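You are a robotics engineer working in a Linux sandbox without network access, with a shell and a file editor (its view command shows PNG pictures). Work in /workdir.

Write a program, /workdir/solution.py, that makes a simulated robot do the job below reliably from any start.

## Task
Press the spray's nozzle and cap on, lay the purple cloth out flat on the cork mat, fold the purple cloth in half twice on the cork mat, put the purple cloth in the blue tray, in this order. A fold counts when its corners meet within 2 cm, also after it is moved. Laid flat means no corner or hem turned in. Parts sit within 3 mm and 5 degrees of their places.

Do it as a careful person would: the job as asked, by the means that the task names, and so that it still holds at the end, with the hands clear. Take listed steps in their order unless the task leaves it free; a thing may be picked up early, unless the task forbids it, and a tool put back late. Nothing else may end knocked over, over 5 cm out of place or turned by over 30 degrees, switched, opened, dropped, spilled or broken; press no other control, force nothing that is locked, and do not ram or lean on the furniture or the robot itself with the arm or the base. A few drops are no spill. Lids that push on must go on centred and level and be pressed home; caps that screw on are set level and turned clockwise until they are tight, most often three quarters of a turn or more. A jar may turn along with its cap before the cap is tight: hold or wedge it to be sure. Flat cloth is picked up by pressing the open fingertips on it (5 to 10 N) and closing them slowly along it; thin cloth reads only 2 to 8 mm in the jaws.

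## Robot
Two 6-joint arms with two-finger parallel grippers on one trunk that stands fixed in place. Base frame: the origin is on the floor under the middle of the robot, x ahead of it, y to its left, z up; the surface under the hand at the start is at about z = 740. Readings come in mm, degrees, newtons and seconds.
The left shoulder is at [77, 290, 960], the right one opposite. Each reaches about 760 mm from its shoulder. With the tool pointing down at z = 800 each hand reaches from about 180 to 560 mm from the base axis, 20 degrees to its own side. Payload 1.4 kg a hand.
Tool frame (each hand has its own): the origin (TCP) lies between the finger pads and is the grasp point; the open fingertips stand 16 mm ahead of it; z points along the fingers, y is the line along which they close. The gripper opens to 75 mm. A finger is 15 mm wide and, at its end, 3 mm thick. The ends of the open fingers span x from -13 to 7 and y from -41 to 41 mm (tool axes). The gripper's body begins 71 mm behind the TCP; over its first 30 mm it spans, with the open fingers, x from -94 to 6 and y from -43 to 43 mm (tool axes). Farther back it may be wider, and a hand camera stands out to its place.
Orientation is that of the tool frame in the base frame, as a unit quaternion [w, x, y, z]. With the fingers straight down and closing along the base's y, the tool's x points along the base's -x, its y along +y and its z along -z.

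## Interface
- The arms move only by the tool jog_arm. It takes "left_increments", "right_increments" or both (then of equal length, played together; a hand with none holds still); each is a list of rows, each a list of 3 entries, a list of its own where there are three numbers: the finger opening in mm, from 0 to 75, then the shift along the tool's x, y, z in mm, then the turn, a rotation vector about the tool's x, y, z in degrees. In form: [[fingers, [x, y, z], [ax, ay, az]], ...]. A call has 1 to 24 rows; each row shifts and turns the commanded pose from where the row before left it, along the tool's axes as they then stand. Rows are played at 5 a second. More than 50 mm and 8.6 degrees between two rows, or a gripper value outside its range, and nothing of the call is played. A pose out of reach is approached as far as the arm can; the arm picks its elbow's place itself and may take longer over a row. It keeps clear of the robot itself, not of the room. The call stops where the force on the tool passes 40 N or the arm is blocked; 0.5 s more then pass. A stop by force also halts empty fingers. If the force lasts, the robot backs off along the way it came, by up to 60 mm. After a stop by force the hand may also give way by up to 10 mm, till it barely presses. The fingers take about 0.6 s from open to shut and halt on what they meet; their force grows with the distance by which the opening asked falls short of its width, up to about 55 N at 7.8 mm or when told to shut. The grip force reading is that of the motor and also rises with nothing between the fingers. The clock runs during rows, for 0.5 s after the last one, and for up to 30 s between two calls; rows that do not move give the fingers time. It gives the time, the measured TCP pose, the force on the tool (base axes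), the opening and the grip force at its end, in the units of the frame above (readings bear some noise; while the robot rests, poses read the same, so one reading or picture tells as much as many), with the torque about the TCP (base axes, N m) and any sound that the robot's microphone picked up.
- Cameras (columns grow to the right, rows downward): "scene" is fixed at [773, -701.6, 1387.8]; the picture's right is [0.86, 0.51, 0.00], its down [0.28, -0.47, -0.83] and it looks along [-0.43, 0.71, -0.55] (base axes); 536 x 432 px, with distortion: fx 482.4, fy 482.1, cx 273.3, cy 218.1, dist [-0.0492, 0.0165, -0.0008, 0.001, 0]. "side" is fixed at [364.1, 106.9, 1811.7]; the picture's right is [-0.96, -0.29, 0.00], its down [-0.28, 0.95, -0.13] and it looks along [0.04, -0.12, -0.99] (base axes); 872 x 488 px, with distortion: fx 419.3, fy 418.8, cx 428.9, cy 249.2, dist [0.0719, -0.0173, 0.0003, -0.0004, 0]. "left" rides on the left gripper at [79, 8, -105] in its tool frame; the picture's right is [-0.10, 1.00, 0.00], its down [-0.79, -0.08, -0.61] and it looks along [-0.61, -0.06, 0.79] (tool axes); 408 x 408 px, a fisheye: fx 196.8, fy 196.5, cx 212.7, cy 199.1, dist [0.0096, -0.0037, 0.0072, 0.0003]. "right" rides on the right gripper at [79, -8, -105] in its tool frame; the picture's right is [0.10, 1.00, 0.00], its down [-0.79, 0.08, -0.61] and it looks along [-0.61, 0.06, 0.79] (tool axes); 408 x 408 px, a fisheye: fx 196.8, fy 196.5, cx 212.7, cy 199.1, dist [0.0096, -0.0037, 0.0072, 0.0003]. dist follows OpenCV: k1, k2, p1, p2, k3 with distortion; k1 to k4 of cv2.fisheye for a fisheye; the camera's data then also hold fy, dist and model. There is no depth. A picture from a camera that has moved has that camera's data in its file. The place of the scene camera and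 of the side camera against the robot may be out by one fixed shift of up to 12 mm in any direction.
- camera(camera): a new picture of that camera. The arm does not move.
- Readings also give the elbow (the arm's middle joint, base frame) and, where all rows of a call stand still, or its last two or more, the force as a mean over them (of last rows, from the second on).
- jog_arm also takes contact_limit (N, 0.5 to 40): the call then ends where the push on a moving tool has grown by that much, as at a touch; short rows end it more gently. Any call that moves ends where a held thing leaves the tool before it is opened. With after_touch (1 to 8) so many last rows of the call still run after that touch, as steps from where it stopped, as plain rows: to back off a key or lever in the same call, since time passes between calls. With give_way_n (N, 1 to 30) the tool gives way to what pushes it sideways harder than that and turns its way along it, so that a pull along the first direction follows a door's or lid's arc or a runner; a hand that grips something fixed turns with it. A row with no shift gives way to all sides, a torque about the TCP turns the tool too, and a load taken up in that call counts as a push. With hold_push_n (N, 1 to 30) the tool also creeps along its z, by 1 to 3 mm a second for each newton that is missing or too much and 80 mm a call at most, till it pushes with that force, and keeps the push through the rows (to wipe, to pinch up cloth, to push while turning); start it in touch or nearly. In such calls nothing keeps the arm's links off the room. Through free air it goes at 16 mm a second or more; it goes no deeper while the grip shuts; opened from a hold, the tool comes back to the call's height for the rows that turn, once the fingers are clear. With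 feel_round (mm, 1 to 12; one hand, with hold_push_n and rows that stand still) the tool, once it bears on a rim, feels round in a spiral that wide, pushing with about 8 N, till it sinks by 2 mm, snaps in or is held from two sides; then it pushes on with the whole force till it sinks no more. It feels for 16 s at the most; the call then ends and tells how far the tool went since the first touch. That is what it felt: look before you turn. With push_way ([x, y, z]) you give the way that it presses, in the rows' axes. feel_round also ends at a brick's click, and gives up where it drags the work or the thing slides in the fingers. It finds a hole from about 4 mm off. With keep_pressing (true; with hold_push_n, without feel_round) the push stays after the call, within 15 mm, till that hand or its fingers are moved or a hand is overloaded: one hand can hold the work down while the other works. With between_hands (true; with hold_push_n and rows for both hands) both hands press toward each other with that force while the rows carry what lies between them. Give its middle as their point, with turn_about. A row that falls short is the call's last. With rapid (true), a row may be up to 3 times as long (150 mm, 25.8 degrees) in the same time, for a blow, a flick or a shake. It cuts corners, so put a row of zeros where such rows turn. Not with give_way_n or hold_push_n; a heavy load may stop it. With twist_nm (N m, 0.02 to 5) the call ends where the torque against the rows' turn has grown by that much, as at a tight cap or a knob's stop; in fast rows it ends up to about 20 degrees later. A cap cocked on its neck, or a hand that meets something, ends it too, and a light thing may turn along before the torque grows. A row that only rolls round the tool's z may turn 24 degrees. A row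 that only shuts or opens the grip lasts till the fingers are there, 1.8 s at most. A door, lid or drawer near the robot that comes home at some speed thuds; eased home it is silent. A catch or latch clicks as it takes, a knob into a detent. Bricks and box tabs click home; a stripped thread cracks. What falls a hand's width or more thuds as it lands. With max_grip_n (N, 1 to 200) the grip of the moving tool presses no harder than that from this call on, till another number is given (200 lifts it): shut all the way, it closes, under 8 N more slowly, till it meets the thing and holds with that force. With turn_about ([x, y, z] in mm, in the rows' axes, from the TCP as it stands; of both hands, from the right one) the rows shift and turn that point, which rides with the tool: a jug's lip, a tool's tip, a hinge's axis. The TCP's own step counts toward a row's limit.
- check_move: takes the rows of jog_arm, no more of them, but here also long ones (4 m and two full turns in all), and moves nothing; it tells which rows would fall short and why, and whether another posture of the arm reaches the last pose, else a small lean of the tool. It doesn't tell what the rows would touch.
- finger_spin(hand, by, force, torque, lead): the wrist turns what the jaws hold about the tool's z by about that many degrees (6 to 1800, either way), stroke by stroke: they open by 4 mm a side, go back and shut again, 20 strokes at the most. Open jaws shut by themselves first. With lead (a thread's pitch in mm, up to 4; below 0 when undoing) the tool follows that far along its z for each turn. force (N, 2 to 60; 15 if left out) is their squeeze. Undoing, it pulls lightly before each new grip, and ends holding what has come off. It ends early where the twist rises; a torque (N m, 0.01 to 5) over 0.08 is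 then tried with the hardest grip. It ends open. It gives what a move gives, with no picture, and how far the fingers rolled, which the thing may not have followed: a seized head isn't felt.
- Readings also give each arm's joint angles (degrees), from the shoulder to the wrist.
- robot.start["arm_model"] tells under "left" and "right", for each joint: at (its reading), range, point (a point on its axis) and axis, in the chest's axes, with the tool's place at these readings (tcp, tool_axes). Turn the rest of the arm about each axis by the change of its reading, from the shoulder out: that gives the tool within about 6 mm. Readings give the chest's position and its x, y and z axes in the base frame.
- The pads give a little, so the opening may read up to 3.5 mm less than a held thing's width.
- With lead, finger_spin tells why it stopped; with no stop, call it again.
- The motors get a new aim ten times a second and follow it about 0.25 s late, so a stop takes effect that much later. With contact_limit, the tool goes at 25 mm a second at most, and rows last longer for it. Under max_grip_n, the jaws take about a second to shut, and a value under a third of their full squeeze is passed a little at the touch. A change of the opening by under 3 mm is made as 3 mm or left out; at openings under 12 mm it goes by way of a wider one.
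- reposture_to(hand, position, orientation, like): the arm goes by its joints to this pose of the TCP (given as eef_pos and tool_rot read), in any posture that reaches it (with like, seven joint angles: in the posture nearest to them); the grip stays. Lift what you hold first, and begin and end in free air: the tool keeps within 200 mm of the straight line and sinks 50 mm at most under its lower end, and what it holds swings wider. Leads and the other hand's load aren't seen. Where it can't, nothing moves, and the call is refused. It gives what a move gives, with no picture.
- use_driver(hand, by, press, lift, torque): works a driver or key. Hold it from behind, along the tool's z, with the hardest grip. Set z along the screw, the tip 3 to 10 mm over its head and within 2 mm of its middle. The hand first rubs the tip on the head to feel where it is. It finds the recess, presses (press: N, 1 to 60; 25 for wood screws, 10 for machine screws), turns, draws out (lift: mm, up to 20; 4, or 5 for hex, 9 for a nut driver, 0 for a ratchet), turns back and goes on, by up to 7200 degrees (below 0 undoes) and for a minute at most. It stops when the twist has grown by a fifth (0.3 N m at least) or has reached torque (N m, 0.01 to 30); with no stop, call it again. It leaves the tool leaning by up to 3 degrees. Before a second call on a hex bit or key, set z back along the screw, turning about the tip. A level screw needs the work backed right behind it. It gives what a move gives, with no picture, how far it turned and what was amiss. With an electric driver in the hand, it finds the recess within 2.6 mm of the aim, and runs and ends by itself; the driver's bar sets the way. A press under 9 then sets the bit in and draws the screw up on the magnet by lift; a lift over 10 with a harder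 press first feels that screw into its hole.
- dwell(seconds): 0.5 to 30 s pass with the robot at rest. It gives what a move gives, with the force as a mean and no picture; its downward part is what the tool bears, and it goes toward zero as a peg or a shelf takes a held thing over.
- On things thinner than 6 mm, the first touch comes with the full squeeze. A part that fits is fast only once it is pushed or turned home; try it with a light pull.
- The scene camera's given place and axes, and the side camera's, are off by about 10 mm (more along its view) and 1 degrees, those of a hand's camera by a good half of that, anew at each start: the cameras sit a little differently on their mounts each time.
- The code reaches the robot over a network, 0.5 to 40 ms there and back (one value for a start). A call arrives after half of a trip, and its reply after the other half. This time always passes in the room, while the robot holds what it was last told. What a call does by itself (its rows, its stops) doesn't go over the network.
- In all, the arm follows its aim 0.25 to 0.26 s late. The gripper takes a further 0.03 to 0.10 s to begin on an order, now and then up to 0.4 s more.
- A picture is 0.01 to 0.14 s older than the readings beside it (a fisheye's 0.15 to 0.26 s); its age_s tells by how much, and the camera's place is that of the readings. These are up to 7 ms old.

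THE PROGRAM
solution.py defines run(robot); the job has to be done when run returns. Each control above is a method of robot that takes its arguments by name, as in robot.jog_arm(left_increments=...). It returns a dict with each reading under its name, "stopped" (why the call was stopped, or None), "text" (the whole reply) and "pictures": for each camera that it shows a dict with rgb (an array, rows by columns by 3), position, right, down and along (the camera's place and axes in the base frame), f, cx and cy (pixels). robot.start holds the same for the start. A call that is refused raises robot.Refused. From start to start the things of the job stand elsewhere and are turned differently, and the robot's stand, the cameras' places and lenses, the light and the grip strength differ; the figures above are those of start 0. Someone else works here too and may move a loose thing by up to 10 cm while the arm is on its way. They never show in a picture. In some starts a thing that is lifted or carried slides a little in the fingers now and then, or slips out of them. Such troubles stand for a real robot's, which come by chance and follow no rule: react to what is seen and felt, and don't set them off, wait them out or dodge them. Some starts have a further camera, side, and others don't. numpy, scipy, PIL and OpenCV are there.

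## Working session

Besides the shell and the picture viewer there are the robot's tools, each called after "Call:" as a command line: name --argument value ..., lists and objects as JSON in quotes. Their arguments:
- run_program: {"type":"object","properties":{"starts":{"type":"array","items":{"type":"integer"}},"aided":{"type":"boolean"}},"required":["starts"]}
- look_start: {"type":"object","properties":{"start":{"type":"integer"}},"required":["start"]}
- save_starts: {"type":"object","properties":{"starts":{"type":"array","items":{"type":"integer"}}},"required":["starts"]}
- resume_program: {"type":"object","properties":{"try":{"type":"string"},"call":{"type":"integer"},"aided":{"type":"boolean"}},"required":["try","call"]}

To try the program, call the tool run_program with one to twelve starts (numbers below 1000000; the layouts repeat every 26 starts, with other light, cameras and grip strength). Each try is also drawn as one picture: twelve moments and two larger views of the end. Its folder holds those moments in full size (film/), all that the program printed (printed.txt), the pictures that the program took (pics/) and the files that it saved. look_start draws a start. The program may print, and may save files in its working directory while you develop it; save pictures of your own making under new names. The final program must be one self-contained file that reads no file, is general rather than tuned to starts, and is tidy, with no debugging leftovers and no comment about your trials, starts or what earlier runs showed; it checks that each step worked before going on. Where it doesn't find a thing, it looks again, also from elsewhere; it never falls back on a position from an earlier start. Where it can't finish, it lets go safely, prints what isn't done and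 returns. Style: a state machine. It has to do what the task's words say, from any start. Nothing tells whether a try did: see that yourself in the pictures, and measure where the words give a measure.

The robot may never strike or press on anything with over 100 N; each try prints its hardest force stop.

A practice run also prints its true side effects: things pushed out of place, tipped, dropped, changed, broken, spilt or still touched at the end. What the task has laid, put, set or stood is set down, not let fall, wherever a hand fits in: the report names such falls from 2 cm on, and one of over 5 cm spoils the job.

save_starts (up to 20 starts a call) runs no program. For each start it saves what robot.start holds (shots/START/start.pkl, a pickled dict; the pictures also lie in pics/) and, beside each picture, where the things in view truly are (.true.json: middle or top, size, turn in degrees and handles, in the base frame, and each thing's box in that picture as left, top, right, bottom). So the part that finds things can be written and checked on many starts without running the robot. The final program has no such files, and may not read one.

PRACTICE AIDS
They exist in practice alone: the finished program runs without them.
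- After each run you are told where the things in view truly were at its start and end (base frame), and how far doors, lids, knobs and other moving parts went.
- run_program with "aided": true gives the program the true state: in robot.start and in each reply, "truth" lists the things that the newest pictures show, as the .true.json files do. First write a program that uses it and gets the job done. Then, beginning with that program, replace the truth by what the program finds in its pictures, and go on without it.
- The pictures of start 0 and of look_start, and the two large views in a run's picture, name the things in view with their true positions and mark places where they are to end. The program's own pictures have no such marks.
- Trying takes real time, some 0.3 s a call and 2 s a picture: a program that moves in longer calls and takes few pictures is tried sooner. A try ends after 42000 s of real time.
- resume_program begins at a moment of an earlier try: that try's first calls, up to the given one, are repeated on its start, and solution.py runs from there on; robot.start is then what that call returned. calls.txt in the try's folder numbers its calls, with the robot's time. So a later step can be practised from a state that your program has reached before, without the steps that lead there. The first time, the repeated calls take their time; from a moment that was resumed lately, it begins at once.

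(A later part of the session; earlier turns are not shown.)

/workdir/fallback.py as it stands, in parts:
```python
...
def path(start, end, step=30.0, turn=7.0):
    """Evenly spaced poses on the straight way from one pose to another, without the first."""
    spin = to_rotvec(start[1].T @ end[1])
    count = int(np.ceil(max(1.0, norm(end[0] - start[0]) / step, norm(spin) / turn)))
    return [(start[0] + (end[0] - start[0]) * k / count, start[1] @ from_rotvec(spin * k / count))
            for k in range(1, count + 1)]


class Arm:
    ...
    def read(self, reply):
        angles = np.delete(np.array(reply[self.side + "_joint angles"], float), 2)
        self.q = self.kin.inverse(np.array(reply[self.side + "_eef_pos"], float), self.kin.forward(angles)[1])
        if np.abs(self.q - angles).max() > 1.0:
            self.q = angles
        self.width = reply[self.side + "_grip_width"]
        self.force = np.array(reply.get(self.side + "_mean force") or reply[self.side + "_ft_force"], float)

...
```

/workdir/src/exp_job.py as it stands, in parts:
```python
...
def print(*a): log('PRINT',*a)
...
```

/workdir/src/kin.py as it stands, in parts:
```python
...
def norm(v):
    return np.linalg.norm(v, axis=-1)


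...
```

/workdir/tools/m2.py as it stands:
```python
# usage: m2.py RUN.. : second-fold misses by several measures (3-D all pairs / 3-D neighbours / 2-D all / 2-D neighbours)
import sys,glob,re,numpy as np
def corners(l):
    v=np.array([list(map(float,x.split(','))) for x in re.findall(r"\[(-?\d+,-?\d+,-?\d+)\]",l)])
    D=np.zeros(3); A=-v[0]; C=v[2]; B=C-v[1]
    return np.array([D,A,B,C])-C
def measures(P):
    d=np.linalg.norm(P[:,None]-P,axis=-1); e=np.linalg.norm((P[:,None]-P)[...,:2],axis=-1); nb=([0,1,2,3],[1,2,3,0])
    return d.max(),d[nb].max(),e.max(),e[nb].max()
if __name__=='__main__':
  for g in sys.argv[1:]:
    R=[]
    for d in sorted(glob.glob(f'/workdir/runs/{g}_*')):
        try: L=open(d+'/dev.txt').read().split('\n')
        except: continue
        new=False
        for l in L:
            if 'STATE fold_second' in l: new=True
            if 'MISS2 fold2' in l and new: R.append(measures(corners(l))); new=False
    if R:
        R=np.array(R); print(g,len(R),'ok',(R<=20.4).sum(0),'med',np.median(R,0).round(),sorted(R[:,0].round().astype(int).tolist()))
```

```bash
cd /workdir && cat tools/cy.py tools/ck.py; cat src/view.py; cat src/clothsee.py; tools/py tools/cy.py 'close_fold2' '119_*'
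```

```text
# usage: cy.py regex RUNGLOB.. : steepest close views, rectified (x up, y left), grey boosted
exec(open('/workdir/tools/ck.py').read())
import re
ims=[];lab=[]
for r in sys.argv[2:]:
  for d in sorted(glob.glob(f'/workdir/runs/{r}')):
    try: S,mat=shots(d.split('/')[-1])
    except Exception as e: print(d,'no shots'); continue
    last=-99
    for v in S:
        if v.tag and re.search(sys.argv[1],v.tag) and v.fisheye:
            C=tru(v,mat,'cloth','own_corners'); c=C[norm(C-v.origin).argmin()]; near=C[norm(C-c)<70]; c=near.mean(0)
            if unit(v.origin-c)[2]<.93: continue
            if v.n-last<int(os.environ.get('SKIP',40)): continue
            last=v.n
            x,y=np.meshgrid(np.arange(40,-170,-.7),np.arange(170,-40,-.7),indexing='ij')
            im=v.sample(v.bgr.astype(np.float32),np.dstack([x+c[0],y+c[1],0*x+752])); pur=(im[...,0]+im[...,2])/2-im[...,1]>12
            g=im.sum(-1); m=np.median(g[pur]); im[pur]=np.clip(128+(g[pur]/m-1)*260,0,255)[:,None]; im=np.uint8(im)
            for p,z in zip(v.on_plane(v.project(near),752),near[:,2]): cv2.circle(im,(int((c[1]+170-p[1])/.7),int((c[0]+40-p[0])/.7)),2,(0,255,0) if z==near[:,2].max() else (0,0,255),-1)
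            ims.append(im); lab.append(f'{d.split("/")[-1].replace("_start","/")} {v.n} m{int(norm(near[:,None]-near).max())} o{[t for n,t in v.truth.items() if "cloth" in n][0]["lies_open"]}')
sel=eval('list(range(len(ims)))'+os.environ.get('SEL',''))
print(len(ims))
mont([ims[i] for i in sel],'view/a.png',int(os.environ.get('COLS',6)),300,[lab[i] for i in sel])
from common import *
import os
_cwd=os.getcwd(); os.chdir('/tmp'); exec(open('/workdir/solution.py').read()); os.chdir(_cwd)
print=builtins.print; sys.tracebacklimit=6
def log(*a): print(*[np.round(x,2) if isinstance(x,float) else x for x in a])
def ck(run,k=-1):
    fs=sorted(glob.glob(f'/workdir/runs/{run}/ck_*.pkl'),key=lambda f:float(f.split('ck_')[1][:-4]))
    s,n,MATTRUE[0],tr=pickle.load(open(fs[k],'rb')); rig,extra=_dec(s,{}); return rig,extra
def shots(run):
    d=pickle.load(open(glob.glob(f'/workdir/runs/{run}')[0]+'/shots.pkl','rb'));out=[]
    for s in d['shots']:
        if s['pic']['rgb'].ndim==1: s['pic']['rgb']=cv2.imdecode(s['pic']['rgb'],1)[...,::-1]
        v=_View(s['pic']);v.__dict__.update(s);v.bgr=np.ascontiguousarray(s['pic']['rgb'][...,::-1]);out.append(v)
    mat=Mat(d['mat'][0],0);mat.axes=d['mat'][1]
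    return out,mat
def tru(v,mat,name,key='centre'):
    t=[t for n,t in v.truth.items() if name in n][0]
    return mat.centre+(np.array(t[key],float)-v.truth['cork mat']['top'])@mat.axes.T
def over(v,part,col,im,k=3):
    for p in v.project(part.contour(v)[0]): cv2.circle(im,tuple(np.int32((p+.5)*k)),1,col,-1)
def crop(v,parts,half=70,k=3):
    im=cv2.resize(v.bgr,None,fx=k,fy=k,interpolation=cv2.INTER_CUBIC)
    for p,c in zip(parts,[(0,0,255),(0,255,0),(255,0,0)]): over(v,p,c,im,k)
    u,w=np.int32(v.project(parts[0].centre)*k); im=cv2.copyMakeBorder(im,*[half*k]*4,0)
    return im[w:w+2*half*k,u:u+2*half*k].copy()

# ---------------------------------------------------------------- cameras

class View:
    """One picture with its lens and its place in the base frame."""

    def __init__(self, picture):
        self.image = balanced(np.asarray(picture["rgb"]))
        self.origin = np.array(picture["position"], float)
        axes = np.column_stack([picture["right"], picture["down"], picture["along"]])
        self.axes = Rotation.from_matrix(axes).as_matrix()
        self.focal = vec(picture["f"], picture.get("fy", picture["f"]))
        self.centre = vec(picture["cx"], picture["cy"])
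        self.dist = np.array(picture.get("dist", np.zeros(5)), float)
        self.fisheye = picture.get("model") == "fisheye"

    def pixels(self, local):
        """Pixels of points given in the camera's own axes."""
        x, y, z = np.moveaxis(np.asarray(local, float), -1, 0)
        k = self.dist
        if self.fisheye:
            r = np.maximum(np.hypot(x, y), 1e-9)
            t = np.minimum(np.arctan2(r, z), 1.6)
            s = t * (1 + t * t * (k[0] + t * t * (k[1] + t * t * (k[2] + t * t * k[3])))) / r
            u, v = x * s, y * s
        else:
            z = np.maximum(z, 1e-3)
            x, y = np.clip(x / z, -1.8, 1.8), np.clip(y / z, -1.8, 1.8)
            r2 = np.minimum(x * x + y * y, 2.0)
            s = 1 + r2 * (k[0] + r2 * (k[1] + r2 * k[4]))
            u = x * s + 2 * k[2] * x * y + k[3] * (r2 + 2 * x * x)
            v = y * s + k[2] * (r2 + 2 * y * y) + 2 * k[3] * x * y
        return np.stack([u, v], -1) * self.focal + self.centre

    def local_rays(self, pixels):
        """Unit directions of pixels in the camera's own axes."""
        uv = (np.asarray(pixels, float) - self.centre) / self.focal
        k = self.dist
        if self.fisheye:
            r = np.maximum(np.linalg.norm(uv, axis=-1, keepdims=True), 1e-9)
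            t = r
            for _ in range(8):
                t = r / (1 + t * t * (k[0] + t * t * (k[1] + t * t * (k[2] + t * t * k[3]))))
            return np.concatenate([uv / r * np.sin(t), np.cos(t)], -1)
        xy, one = uv, np.ones_like(uv[..., :1])
        for _ in range(8):
            xy = xy + uv - (self.pixels(np.concatenate([xy, one], -1)) - self.centre) / self.focal
        rays = np.concatenate([xy, one], -1)
        return rays / np.linalg.norm(rays, axis=-1, keepdims=True)

    def project(self, points):
        return self.pixels((np.asarray(points, float) - self.origin) @ self.axes)

    def shows(self, pixels):
        """Whether pixels lie inside the picture and the lens's circle."""
        inside = ((pixels > 1.0) & (pixels < np.array(self.image.shape[1::-1]) - 2.0)).all(-1)
        return inside & ((norm((pixels - self.centre) / self.focal) < 1.08) | (not self.fisheye))

    def rays(self, pixels):
        return self.local_rays(pixels) @ self.axes.T

    def on_plane(self, pixels, z):
        rays = self.rays(pixels)
        return self.origin + rays * ((z - self.origin[2]) / np.minimum(rays[..., 2:], -1e-3))

    def sample(self, image, points, fill=0):
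        """An image's values where a grid of base-frame points appears in it."""
        uv = self.project(points).astype(np.float32)
        return cv2.remap(image, uv[..., 0], uv[..., 1], cv2.INTER_LINEAR, borderValue=fill)



# ---------------------------------------------------------------- seeing the cloth

SIDE = 297.0


def purple(image):
    """How purple each pixel is, from 0 to 1."""
    red, green, blue = np.moveaxis(image / (image.sum(-1, keepdims=True) + 0.08), -1, 0)
    return np.clip(np.minimum((red + blue) / 2.0 - green, 3.0 * (np.minimum(red, blue) - green)) / 0.075, 0.0, 1.0)


def bare(image):
    """How surely each pixel shows the bench, the mat or the tray, from 0 to 1."""
    return (1.0 - purple(image)) * ((image.max(-1) > 0.55) | (image[..., 0] > 1.5 * image[..., 2] + 0.05))


class TopMap:
    """A plan of the bench at 1 mm a cell; rows run along x and columns along y."""

    def __init__(self, low, high):
        self.low = np.asarray(low, float)[:2]
        x, y = np.meshgrid(np.arange(low[0], high[0]), np.arange(low[1], high[1]), indexing="ij")
        self.xy = np.stack([x, y], -1)

    def of(self, view, image, z):
        return view.sample(image, np.dstack([self.xy, np.full(self.xy.shape[:2], z)]))


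def cloth_map(views, plan, z=MAT_Z + 2.0):
    """Cells that some view shows purple and none shows as bare bench, mat or tray."""
    cloth, ground = (np.max([plan.of(view, kind(view.image), z) for view in views], axis=0) for kind in (purple, bare))
    return (cloth > 0.5) & (ground < 0.5)


class Outline:
    """The cloth's outline on the bench, as points 1 mm apart, with its convex corners."""

    def __init__(self, mask, plan, views):
        self.mask, self.plan, self.views = mask, plan, views
        contour = max(cv2.findContours(mask.astype(np.uint8), cv2.RETR_EXTERNAL, cv2.CHAIN_APPROX_NONE)[0], key=len)
        points = ndimage.gaussian_filter1d(contour[:, 0, ::-1] + plan.low, 1.5, axis=0, mode="wrap")
        points = np.vstack([points, points[:1]])
        length = np.concatenate([[0.0], np.cumsum(norm(np.diff(points, axis=0)))])
        steps = np.arange(0.0, length[-1], 1.0)
        self.points = np.column_stack([np.interp(steps, length, column) for column in points.T] + [0 * steps + MAT_Z])
        self.area = cv2.contourArea(contour) / SIDE ** 2
        self.centre = at_height(plan.xy[mask].mean(0), MAT_Z)
        if self.turning(20).sum() < 0:
            self.points = self.points[::-1]
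        turning = self.turning(22)
        peaks = (turning == ndimage.maximum_filter1d(turning, 41, mode="wrap")) & (turning > 28.0)
        self.corners = [Corner(self, index) for index in np.flatnonzero(peaks)]

    def turning(self, reach):
        ahead = np.roll(self.points, -reach, 0) - self.points
        return wrap(heading(ahead) - heading(np.roll(ahead, reach, 0)))

    def stretch(self, first, last):
        return self.points[np.arange(first, last) % len(self.points)]


class Corner:
    """A convex corner of the outline: its point, its inner angle and the direction into the cloth."""

    def __init__(self, outline, index):
        self.index = index
        self.point = outline.points[index]
        back, ahead = outline.stretch(index - 40, index - 8)[::-1], outline.stretch(index + 8, index + 40)
        self.sides = [unit(side[16:].mean(0) - side[:16].mean(0)) for side in (back, ahead)]
        self.angle = np.degrees(np.arccos(np.clip(self.sides[0] @ self.sides[1], -1.0, 1.0)))
        self.inward = unit(unit(back.mean(0) - self.point) + unit(ahead.mean(0) - self.point))


class Quad:
    """Four straight lines fitted to an outline. The corners run anticlockwise."""

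    def __init__(self, outline):
        points = outline.points
        box = np.pad(cv2.boxPoints(cv2.minAreaRect(points[:, :2].astype(np.float32))), [(0, 0), (0, 1)], constant_values=MAT_Z)
        corners = box[np.argsort(heading(box - box.mean(0)))].astype(float)
        for _ in range(4):
            ways = np.roll(corners, -1, 0) - corners
            share = ((points[:, None] - corners) * ways).sum(-1) / norm(ways) ** 2
            off = np.cross(points[:, None] - corners, unit(ways))[..., 2]
            lines = []
            for k in range(4):
                near = (np.abs(off).argmin(1) == k) & (np.abs(share[:, k] - 0.5) < 0.42)
                slope, shift = np.polyfit(share[near, k], off[near, k], 1) if near.sum() > 20 else (0.0, 0.0)
                out = np.cross(unit(ways[k]), UP)
                lines.append((corners[k] + shift * out, ways[k] + slope * out))
            corners = np.array([p + u * np.cross(q - p, v)[2] / np.cross(u, v)[2] for (p, u), (q, v) in zip(lines[-1:] + lines, lines)])
        self.corners, self.centre = corners, corners.mean(0)
        self.ways = np.roll(corners, -1, 0) - corners
        self.sides = norm(self.ways)
        self.gaps = norm(points[:, None] - corners).min(0)
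        self.wobble = np.abs(off).min(1).max()


class Tray:
    """The blue tray: a square with a low rim."""

    HALF, FLOOR, RIM = 108.0, 744.0, 770.0

    def __init__(self, centre, yaw):
        self.centre, self.axes = at_height(centre, self.FLOOR), rot(2, yaw)

    @classmethod
    def find(cls, views, mat):
        """The tray, if the views together show all of it."""
        plan = TopMap(mat.centre - [250.0, 100.0, 0.0], mat.centre + [480.0, 620.0, 0.0])
        mask = np.zeros(plan.xy.shape[:2], bool)
        for view in views:
            red, green, blue = np.moveaxis(view.image / (view.image.sum(-1, keepdims=True) + 0.1), -1, 0)
            shown = ((green - red > 0.05) & (blue - green > 0.06)).astype(np.float32)
            mask |= (plan.of(view, shown, cls.FLOOR) > 0.5) & (plan.of(view, shown, cls.RIM) > 0.5)
        patches = blobs(mask, 5000)
        if not patches:
            return None
        centre, sides, yaw = cv2.minAreaRect(plan.xy[patches[0]].astype(np.float32))
        log('   tray', np.array(centre) - mat.centre[:2], np.array(sides), yaw)
        return cls(centre, (yaw + 45.0) % 90.0 - 45.0) if np.abs(np.array(sides) - 2.0 * cls.HALF).max() < 22.0 else None

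    def local(self, points):
        return ((points - self.centre) @ self.axes)[..., :2]

    def beside(self, points):
        """How far points lie from the rim, seen from above."""
        return np.abs(np.abs(self.local(points)).max(-1) - self.HALF)
/workdir/runs/119_start20 no shots
18
```

View /workdir/view/a.png

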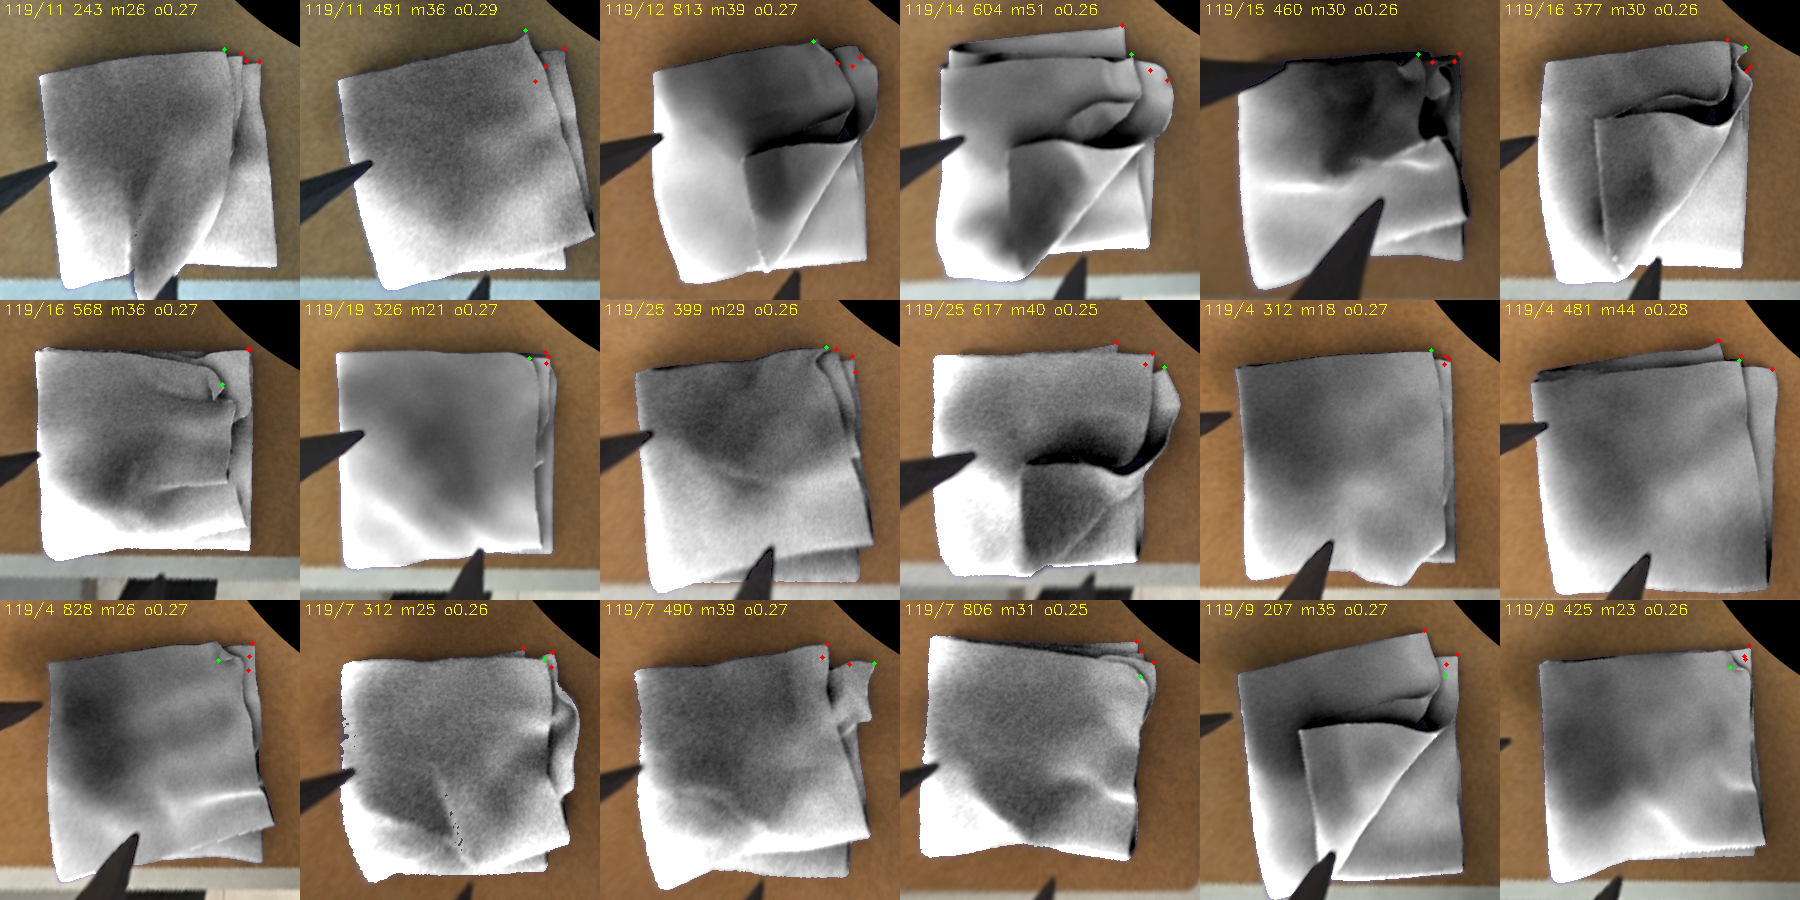

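```bash
cd /workdir && cat tools/r2.py | cut -c1-250; python3 tools/r2.py 119 | cut -c1-200; python3 tools/r2.py 118 | cut -c1-200; python3 tools/r2.py 117 | cut -c1-200
```

```text
import re,glob,sys,numpy as np
rows=[]
def cs(l): return {int(i):np.array(eval(v)) for i,v in re.findall(r'(\d):(\[[^\]]*\])',l)}
for pre in sys.argv[1:]:
  for f in sorted(glob.glob(f'runs/{pre}*/dev.txt')):
    L=open(f).read().split('\n'); prs=None; st=''; n=0
    for k,l in enumerate(L):
        if 'MISS1' in l: prs=eval(re.search(r'MISS1 (\S+)',l)[1])
        if 'STATE' in l: st=l.split()[2]; n=0
        if '  corner' in l: cor=cs(l)
        if st=='take_end' and '  rake [' in l and prs and 'taken' in L[k+1]:
            r=eval(l[l.index('rake')+5:].replace('np.float64',''))[0]; D,A=prs[0]; t=cs(L[k+1]); n+=1
            if D in cor and A in cor and D in t and A in t:
                w=float(re.search(r' w([\d.]+)',L[k+1])[1])
                rows.append((f.split('/')[1],n,r[1],r[2][1],cor[D],cor[A],eval(r[3]),r[4],w,t[D],t[A]))
rows.sort(key=lambda r:r[3])
s=lambda v:','.join(map(str,v))
for r in rows:
    if r[1]==1: print(r[0].replace('_start','/'),f'd{r[2]:.0f} t{r[3]}','D',s(r[4]),'A',s(r[5]),'|',s(r[6]),r[7],r[8],'D',s(r[9]),'A',s(r[10]))
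119/15 d24 t20 D 2,6,1 A 2,4,5 | 0,0,1 3.5 2.8 D -8,-10,-3 A 0,-9,14
119/19 d20 t22 D 0,5,1 A 2,3,7 | -4,-5,-2 2.3 2.3 D -2,-14,12 A -2,-21,18
119/7 d24 t28 D 4,-1,1 A 0,4,4 | -7,1,0 3.0 3.0 D -3,-10,6 A -3,-7,13
119/7 d24 t28 D 5,-1,5 A 1,4,5 | -3,5,0 2.8 2.8 D -18,-18,-2 A -3,2,10
119/9 d20 t30 D 1,0,2 A 1,11,4 | -2,2,0 2.7 2.3 D -10,-10,3 A -2,-5,18
119/11 d20 t33 D -1,-1,3 A 0,6,6 | -2,1,-1 5.0 2.4 D -3,-12,11 A -2,-7,19
119/12 d20 t33 D 1,0,1 A 0,9,5 | -4,4,1 2.0 2.0 D -23,-13,-11 A -3,1,-1
119/25 d20 t33 D 3,1,5 A 5,2,6 | -5,6,1 1.9 1.9 D -20,-12,-3 A -10,-12,-8
119/7 d24 t33 D 2,7,5 A 12,-1,6 | -6,3,0 2.8 2.5 D -2,0,-2 A -1,-18,2
119/4 d24 t35 D 3,0,1 A 10,7,14 | -6,3,1 2.5 2.4 D -2,-7,14 A -2,-1,24
119/16 d20 t38 D 1,1,1 A 0,8,13 | -6,2,0 3.0 2.8 D -4,-4,2 A -3,-2,19
119/25 d20 t38 D 0,1,6 A 4,11,20 | -3,1,1 6.1 2.4 D -2,-14,12 A -2,-13,12
119/4 d20 t38 D -5,9,1 A 6,8,19 | -4,1,0 2.8 2.6 D -2,2,-1 A -1,-12,14
119/11 d20 t40 D 2,4,7 A 0,9,11 | -6,0,0 2.7 2.4 D -11,-12,0 A -1,-1,23
119/14 d20 t40 D 3,1,7 A 8,16,16 | -3,2,-1 2.6 2.6 D -10,-12,-7 A -2,10,12
119/16 d20 t40 D 3,2,5 A 9,15,11 | -6,1,1 2.5 2.5 D -20,-25,-3 A -3,0,11
119/16 d20 t40 D 0,16,12 A 1,3,12 | -4,2,0 6.0 2.1 D -2,7,8 A -3,-15,14
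119/4 d20 t40 D 1,7,12 A 2,9,14 | -3,3,1 1.9 1.9 D -2,-2,2 A -1,-2,7
119/9 d20 t40 D -3,18,1 A 3,4,5 | -2,1,0 5.9 2.3 D -3,2,0 A -2,-8,20
119/20 d20 t45 D 0,3,5 A 4,3,7 | -6,4,0 1.7 1.7 D -23,-15,-5 A -2,-15,15
119/20 d20 t48 D 0,5,9 A 8,15,17 | -5,2,0 2.0 2.0 D -28,-14,0 A -3,-7,21
119/20 d24 t48 D -2,18,1 A 1,6,12 | -4,5,0 2.0 2.0 D -32,1,-9 A -13,-4,2
118/6 d22 t20 D 2,8,10 A 10,-1,8 | -5,1,1 2.1 1.8 D -2,-3,11 A -1,-14,7
118/13 d22 t22 D 0,5,10 A 10,-3,11 | -4,-1,1 2.3 2.3 D -2,-8,9 A 0,-19,12
118/13 d22 t25 D 0,12,1 A 2,1,10 | -5,3,1 2.9 2.3 D -2,-2,-2 A -1,-7,18
118/2 d22 t28 D 6,11,16 A 20,20,6 | -4,1,0 2.0 2.0 D 0,-13,15 A 0,7,-2
118/6 d22 t28 D 0,2,1 A 13,7,16 | -7,8,1 1.8 1.8 D -7,-14,-9 A -1,-12,14
118/13 d22 t30 D -2,16,1 A 11,6,15 | 1,0,1 2.3 2.3 D -2,0,-2 A -1,-9,13
118/1 d22 t33 D 2,3,1 A 1,14,10 | -9,3,-1 3.0 2.7 D -3,-5,-1 A -2,-7,11
118/18 d22 t38 D -1,5,1 A 12,-5,1 | -6,1,1 2.5 2.5 D -3,-1,-1 A -3,-24,3
118/21 d22 t38 D 0,12,8 A 9,3,11 | -3,4,0 3.1 2.7 D -3,1,7 A 4,-15,1
118/23 d22 t38 D 0,12,1 A 1,0,1 | -5,4,1 2.0 2.0 D -4,8,0 A -2,-5,-3
118/24 d22 t40 D 1,7,8 A 19,-1,16 | -7,4,2 2.5 2.4 D -2,-9,10 A 11,-14,9
118/3 d22 t40 D 1,3,6 A 20,3,15 | -6,4,-1 2.2 2.2 D -1,-14,9 A 6,-22,13
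118/23 d22 t42 D 0,7,1 A 14,2,17 | -6,6,2 1.8 1.8 D -2,-1,7 A -7,-21,12
118/24 d22 t42 D 1,6,4 A 17,1,16 | -6,6,3 2.8 2.5 D 0,-2,-5 A -3,-12,6
118/3 d22 t42 D 1,0,1 A 11,10,5 | -6,6,-1 2.0 2.0 D -7,-12,-7 A -2,-3,1
118/5 d22 t42 D 1,-2,4 A 10,7,6 | -7,9,1 0.0 0.0 D -5,-6,0 A -12,1,-4
118/21 d22 t45 D 3,2,2 A 7,3,16 | -3,2,0 5.9 2.3 D -3,0,15 A -1,-5,20
117/15 d22 t22 D 0,6,7 A 14,-6,2 | -8,4,2 3.1 2.4 D -7,-10,-8 A -3,-27,2
117/8 d22 t22 D -3,14,8 A 4,1,9 | -4,1,2 2.4 2.2 D -3,-1,11 A -2,-24,12
117/21 d22 t25 D 5,3,1 A 6,3,11 | -1,0,1 3.1 2.7 D -3,-6,-1 A -2,-18,15
117/14 d22 t35 D -4,17,1 A 5,1,1 | -5,3,-1 2.3 2.3 D -1,7,8 A -1,-20,13
117/18 d22 t35 D -4,18,1 A 15,17,13 | -4,2,1 6.2 2.4 D -2,-5,4 A 1,-2,2
117/22 d22 t35 D 1,4,1 A 7,1,6 | -2,4,1 3.3 3.0 D -3,0,-2 A -2,-3,18
117/14 d22 t38 D 1,4,5 A 10,2,4 | -7,1,-1 3.2 3.2 D -10,-7,-1 A -1,-15,18
117/23 d22 t42 D 0,0,1 A 3,3,3 | -4,7,2 2.9 2.4 D -6,-13,-2 A -3,-4,-2
117/25 d22 t42 D -4,18,13 A 5,3,6 | -5,4,1 2.7 2.6 D -3,2,12 A -2,-15,10
117/25 d22 t45 D 1,26,1 A 1,6,12 | -2,2,1 2.2 2.2 D -25,6,-10 A -2,-6,-2
117/18 d22 t48 D 3,6,8 A 11,-4,3 | -6,3,1 2.6 2.5 D -4,-17,7 A -5,-26,6
```

```bash
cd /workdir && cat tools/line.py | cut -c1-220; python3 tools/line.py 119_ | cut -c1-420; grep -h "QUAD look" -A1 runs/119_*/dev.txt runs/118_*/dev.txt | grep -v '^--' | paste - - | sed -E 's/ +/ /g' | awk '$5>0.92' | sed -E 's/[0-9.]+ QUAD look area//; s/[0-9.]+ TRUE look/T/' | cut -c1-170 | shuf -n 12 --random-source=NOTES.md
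```

```text
# usage: line.py RUNGLOB.. : compact history of each start
import sys,glob,re
def nums(s): return [float(x) for x in re.findall(r'-?\d+\.?\d*',s)]
for g in sys.argv[1:]:
  for d in sorted(glob.glob(f'/workdir/runs/{g}*'),key=lambda d:(d.split('_start')[0],int(d.split('start')[-1]))):
    out=[]
    for l in open(d+'/dev.txt'):
        if 'VARIANT' in l: out.append(re.sub(r"[' {}]",'',l.split('VARIANT')[1].strip()))
        if 'STATE fetch' in l or 'STATE open_square' in l: out.append('F')
        if 'STATE fold_first' in l: out.append(f'|{nums(l)[-1]:.0f}s')
        if ' chooseR ' in l: out.append('R')
        if ' choose ' in l: out.append('p')
        if re.search(r' laid -?1.0',l): out[-1]+='>' if nums(l.split('laid')[1])[0]>0 else '<'
        if 'TRUE look' in l: out.append(f"{nums(l.split('look')[1])[0]*100:.0f}")
        if 'MISS1' in l: out.append('M1'+''.join(re.findall(r"'(\[.*?\])'",l)))
        if 'MISS2' in l: out.append(('T' if 'tray' in l else 'M2:')+str(int(nums(l.split('max')[1])[0])))
        if 'FAILED' in l: out.append('!'+l.split('FAILED')[1].strip()[-22:].replace(' ','_'))
        if 'Traceback' in l: out.append('EXC')
        if ' DONE' in l: out.append('DONE')
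    print(d.split('/')[-1].replace('_start','/'),' '.join(out))
119/4 26 F 36 R> 74 R< 94 R> 98 R< 96 |328s M1[2,1,-2][7,-1,-1] M2:18 !pulled M2:16 F 40 R> 95 |587s M1[7,10,-12][0,-8,-13] !pulled M1[6,8,-13][0,-7,-12] M2:44 F 28 R> 50 R< 66 R> 98 |939s M1[19,12,3][10,4,-5] !pulled M1[19,11,2][0,-1,-2] p> 98 |1109s M1[-2,13,-17][15,2,-13] !pulled M1[-1,11,-18][8,-1,-13] M2:25 !pulled M2:25
119/7 28 F 42 R< 37 p> 56 p< 73 R> 98 R< 98 |396s M1[5,-4,-3][-1,1,-2] M2:25 F 37 R> 52 R< 98 |645s M1[6,-4,0][2,-4,-11] M2:39 !pulled M2:41 F 36 R> 44 R< 58 R> 50 p< 79 R> 95 |1127s M1[2,18,1][10,4,-10] !pulled M1[-7,11,-1][9,1,-9] M2:31 !pulled M2:27
119/8 30 F 34 R< 45 R> 93 |208s M1[24,10,-23][-9,-20,-3] !pulled M1[16,11,-19][-7,-16,-4] p> 48 R< 57 R> 92 R< 96 |541s M1[-2,0,-3][-22,-11,-2] !pulled M1[-2,0,-3][-22,-7,-2] p> 53 R< 63 R> 93 R< 97 R> 94 R< 95 R> 95 R< 96 R> 93 R< 95 R> 96 R< 96 R>
119/9 26 F 34 R> 96 |156s M1[11,1,-2][11,4,-11] !pulled M1[11,1,-2][13,6,-3] M2:35 !pulled M2:37 F 46 R< 52 R> 96 R< 96 |546s M1[-13,6,-4][1,-1,-1] M2:23 !pulled M2:20 F 22 p> 21 p< 28 R> 39 R< 49 R> 93 R< 93 R> 97 R< 97 R> 96 R< 97 R>
119/11 27 F 36 R> 54 R> 97 |219s M1[7,1,-3][10,7,-3] !pulled M1[7,1,-3][3,7,0] M2:26 !pulled M2:24 F 40 R> 40 p> 46 R> 70 R< 97 |633s M1[5,-2,-4][-7,8,-2] M2:36 !pulled M2:41 F 28 R> 44 R< 53 R> 99 R< 99 |1042s M1[7,8,-37][49,-2,1] !pulled M1[7,6,-31][50,-3,1] p> 98 |1192s !_not_where_it_was_seen 29 R>
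119/12 30 F 29 R< 44 R !cloth_left_the_fingers 49 p> 41 p< 47 p> 85 R< 97 R> 97 |493s M1[7,7,-7][4,-1,-3] !pulled M1[7,6,-8][4,-1,-3] p> 62 R !_now_the_measured_one) 37 p< 58 R> 71 p> 75 R< 98 R> 99 |983s M1[-6,3,-9][11,7,-5] !pulled M1[-5,2,-9][8,5,-5] p> 96 |1134s M1[9,1,-6][12,4,-5] !pulled M1[9,0,-4][10,4,-6] M2:39 !pulled
119/14 26 F 32 R> 75 p> 96 R< 98 |271s M1[0,15,-10][20,-1,-3] !pulled M1[0,13,-10][19,-1,-3] p> 94 R< 99 |475s M1[7,3,-3][-8,-7,8] p !_(it_left_the_fingers) 35 R> 45 R< 83 R> 99 R< 92 R> 95 |826s M1[15,6,-9][3,3,-8] !pulled M1[15,4,-9][2,3,-9] M2:51 !pulled M2:51 F 49 R< 54 p> 54 p< 54 p> 55 p<
119/15 29 F 38 R> 54 R< 97 R !_now_the_measured_one) 30 p> 35 p< 40 p> 63 F 30 R> 67 R< 98 |636s M1[-3,0,-5][1,-15,-14] !pulled M1[-2,0,-4][4,-13,-14] M2:30 !pulled M2:31 F 35 R> 48 R> 97 R< 97 |1012s M1[-13,14,0][-7,5,-10] !pulled M1[-21,11,0][-7,5,-10] p> 54 R> 93 |1204s M1[-22,14,-14][-2,-2,-3] !pulled M1[-23,12,-13][-2,-2,-3]
119/16 29 F 34 R !_(it_left_the_fingers) 28 p> 35 p< 66 p> 93 R< 98 |402s M1[14,8,-6][3,-3,-4] !pulled M1[13,7,-6][3,-3,-4] M2:30 !pulled M2:27 F 35 R> 87 R< 96 |775s M1[-13,2,0][2,4,-2] M2:36 !pulled M2:32 F 38 R> 47 R< 49 p> 62 R< 93 R> 97 |1214s M1[16,-2,-10][4,-2,1] !pulled M1[7,-1,-12][4,-2,1]
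119/19 28 F 33 R< 39 R> 77 p< 95 R> 93 R< 98 |365s M1[-3,2,-7][18,-9,-12] !pulled M1[-2,2,-6][16,-8,-11] M2:21 !pulled M2:20 F 55 R> 69 p !_now_the_measured_one) 35 p< 47 R> 95 R< 98 |852s M1[-1,2,-6][11,-4,-13] !pulled M1[-1,2,-6][9,-5,-14] p> 94 R< 95 R> 98 |1120s M1[-18,6,0][-36,-10,4] !pulled M1[-18,6,0][-36,-9,5] p> 53 R<
119/20 29 F 42 R< 37 p> 75 R< 98 |276s M1[9,7,-10][3,3,-2] !pulled M1[11,7,-8][3,3,-2] M2:31 F 24 R> 47 R> 90 R< 96 |655s M1[0,4,-2][8,5,-1] M2:27 !pulled M2:18 F 40 R> 48 R> 87 R< 97 |1005s M1[-12,3,-11][7,-2,-2] M2:23 !pulled M2:26 F 39 R> 47
119/25 25 F 35 R< 67 R> 97 |208s M1[-2,-7,1][5,2,-2] p> 56 p> 61 p< 89 R> 98 |482s M1[9,5,-13][-18,-11,-12] !pulled M1[10,4,-14][-16,-7,-8] M2:29 !pulled M2:33 F 37 R> 94 R< 99 |807s M1[1,2,-1][3,-3,-2] M2:40 F 29 R> 44 R> 55 R< 98 |1155s M1[3,-2,-5][10,-14,-15] !pulled M1[2,-1,-4][9,-12,-15] p> 98 |1293s
[286] QUAD look area 0.93 sides [294.7 280.8 274.4 296.1] gaps [ 3.3 15.1 0.9 6.5] wob 15.5	[286] TRUE look 0.93 top 764.0 sides [294. 268. 284. 286.] z [3. 1. 1. 1.]
[444] QUAD look area 0.95 sides [280.8 289.9 297.7 293.2] gaps [10. 0.7 17.9 6.7] wob 13.1	[444] TRUE look 0.96 top 763.0 sides [276. 273. 273. 284.] z [ 1. 1. 11. 1.]
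[635] QUAD look area 0.96 sides [287.3 293.4 289.5 298.9] gaps [ 5. 13.2 1.1 16.5] wob 11.1	[635] TRUE look 0.95 top 758.0 sides [283. 266. 282. 281.] z [ 1. 1. 1. 14.]
[720] QUAD look area 0.97 sides [293.3 291. 294.4 295.6] gaps [10.6 4.6 16.5 7.9] wob 11.6	[720] TRUE look 0.97 top 754.0 sides [283. 287. 274. 263.] z [ 5. 10. 2. 1.]
[828] QUAD look area 0.98 sides [284.2 298.2 299.8 295.2] gaps [12. 5.6 9.1 11.4] wob 12.5	[828] TRUE look 0.98 top 758.0 sides [290. 288. 266. 283.] z [ 1. 9. 1. 12.]
[530] QUAD look area 0.97 sides [297.7 288.1 289.1 298.8] gaps [5. 9. 3.2 4. ] wob 10.3	[530] TRUE look 0.98 top 756.0 sides [292. 293. 281. 287.] z [ 6. 1. 13. 1.]
[231] QUAD look area 0.97 sides [279.1 295.8 298.8 298.7] gaps [ 3.8 4.8 16.5 7.4] wob 12.6	[231] TRUE look 0.98 top 757.0 sides [289. 275. 286. 289.] z [8. 1. 6. 4.]
[173] QUAD look area 0.95 sides [301.5 291.2 273.9 296.1] gaps [ 4.3 13.1 0.9 5.9] wob 9.1	[173] TRUE look 0.96 top 762.0 sides [285. 286. 293. 268.] z [ 5. 16. 1. 1.]
[605] QUAD look area 0.98 sides [290.2 293.7 296.9 298.6] gaps [ 6. 14. 3.8 18.9] wob 12.7	[605] TRUE look 0.95 top 760.0 sides [283. 261. 281. 286.] z [ 2. 1. 1. 17.]
[468] QUAD look area 0.98 sides [288.8 298.6 297.5 293.8] gaps [1.5 5.7 6.8 7.3] wob 6.6	[468] TRUE look 0.98 top 756.0 sides [292. 284. 286. 293.] z [ 7. 13. 1. 1.]
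[685] QUAD look area 0.94 sides [275.7 293.5 291.9 295.4] gaps [7.9 6.3 4.9 8.4] wob 11.6	[685] TRUE look 0.95 top 758.0 sides [279. 284. 287. 284.] z [ 4. 13. 2. 10.]
[717] QUAD look area 0.98 sides [288.9 294.1 301. 291.7] gaps [ 3. 0.6 10.7 3.5] wob 7.7	[717] TRUE look 0.98 top 753.0 sides [281. 280. 292. 295.] z [1. 1. 5. 1.]
```

```bash
cd /workdir && cat > /tmp/h.py <<'E'
import sys,glob,re,numpy as np
sys.path.insert(0,'/workdir/tools')
from m2 import corners,measures
R=[]
for g in ('114','116','117','118','119'):
    for d in sorted(glob.glob(f'/workdir/runs/{g}_*')):
        try: L=open(d+'/dev.txt').read().split('\n')
        except: continue
        new=False
        for l in L:
            if 'MISS1' in l: m1=np.array([eval(x) for x in re.findall(r"\[(-?\d+,-?\d+,-?\d+)\]",l)],float)
            if 'STATE fold_second' in l: new=True
            if 'MISS2 fold2' in l and new:
                P=corners(l); new=False
                if measures(P)[0]<70: R.append((g,m1,P))
P=np.array([r[2] for r in R]); M=np.array([r[1] for r in R]); G=np.array([r[0] for r in R])
def rate(P): 
    m=np.array([measures(p) for p in P]); return (m<=20.4).mean(0).round(2), np.median(m[:,0]).round()
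print(len(P),'as is',rate(P))
for g in sorted(set(G)): print(g,(G==g).sum(),'median D,A,B',np.median(P[G==g],0)[:3].round().tolist())
Q=P.copy(); Q[:,2]=-M[:,1]; print('no B shift',rate(Q))
Q=P.copy()
for g in set(G): Q[G==g,:3,:2]-=np.median(P[G==g],0)[:3,:2]
print('no bias',rate(Q)); Q2=Q.copy(); Q2[:,2]=-M[:,1]; print('no bias no B shift',rate(Q2))
Q2=Q.copy(); c=Q2[:,:2,:2].mean(1)-Q2[:,2:,:2].mean(1); Q2[:,:2,:2]-=c[:,None]; print('perfect centring, no bias',rate(Q2), 'sd centre',c.std(0).round())
Q2=P.copy(); c=Q2[:,:2,:2].mean(1)-Q2[:,2:,:2].mean(1); Q2[:,:2,:2]-=c[:,None]; print('perfect centring',rate(Q2))
print('pair DA<=20',(np.linalg.norm(P[:,0]-P[:,1],axis=1)<=20.4).mean(),'<=14',(np.linalg.norm(P[:,0]-P[:,1],axis=1)<=14).mean(),'pair BC',(np.linalg.norm(P[:,2],axis=1)<=20.4).mean())
m=np.linalg.norm(M[...,:2],axis=-1).max(1)
for lo,hi in((0,10),(10,14),(14,18),(18,40)): k=(m>=lo)&(m<hi); print('m1',lo,hi,k.sum(),rate(P[k]))
d=P[:,0]-P[:,1]; print('D-A vs m1 left: x',np.polyfit(M[:,0,0],d[:,0],1).round(2),'y',np.polyfit(M[:,0,1],d[:,1],1).round(2),'sd',d.std(0).round(),'mad',(1.48*np.median(abs(d-np.median(d,0)),0)).round())
E
python3 /tmp/h.py
```

```text
57 as is (array([0.12, 0.18, 0.28, 0.32]), np.float64(30.0))
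114 8 median D,A,B [[-2.0, -4.0, 16.0], [4.0, -13.0, 4.0], [12.0, 12.0, 4.0]]
116 6 median D,A,B [[0.0, -2.0, 14.0], [5.0, -7.0, 3.0], [10.0, 10.0, 2.0]]
117 9 median D,A,B [[1.0, -3.0, 13.0], [3.0, -2.0, 5.0], [4.0, 0.0, 4.0]]
118 13 median D,A,B [[-6.0, 15.0, 12.0], [-4.0, -4.0, 6.0], [0.0, -4.0, 1.0]]
119 21 median D,A,B [[6.0, 12.0, 12.0], [6.0, -3.0, 10.0], [0.0, 1.0, 2.0]]
no B shift (array([0.16, 0.18, 0.33, 0.37]), np.float64(28.0))
no bias (array([0.23, 0.28, 0.47, 0.51]), np.float64(25.0))
no bias no B shift (array([0.25, 0.32, 0.49, 0.56]), np.float64(23.0))
perfect centring, no bias (array([0.54, 0.56, 0.7 , 0.7 ]), np.float64(20.0)) sd centre [ 9. 13.]
perfect centring (array([0.39, 0.39, 0.51, 0.51]), np.float64(23.0))
pair DA<=20 0.543859649122807 <=14 0.2982456140350877 pair BC 0.7543859649122807
m1 0 10 10 (array([0.2, 0.3, 0.3, 0.4]), np.float64(27.0))
m1 10 14 23 (array([0.09, 0.17, 0.17, 0.22]), np.float64(29.0))
m1 14 18 17 (array([0.12, 0.12, 0.29, 0.29]), np.float64(38.0))
m1 18 40 7 (array([0.14, 0.14, 0.57, 0.57]), np.float64(26.0))
D-A vs m1 left: x [0.75 0.24] y [-0.44 14.22] sd [11. 14.  7.] mad [12. 10.  7.]
```

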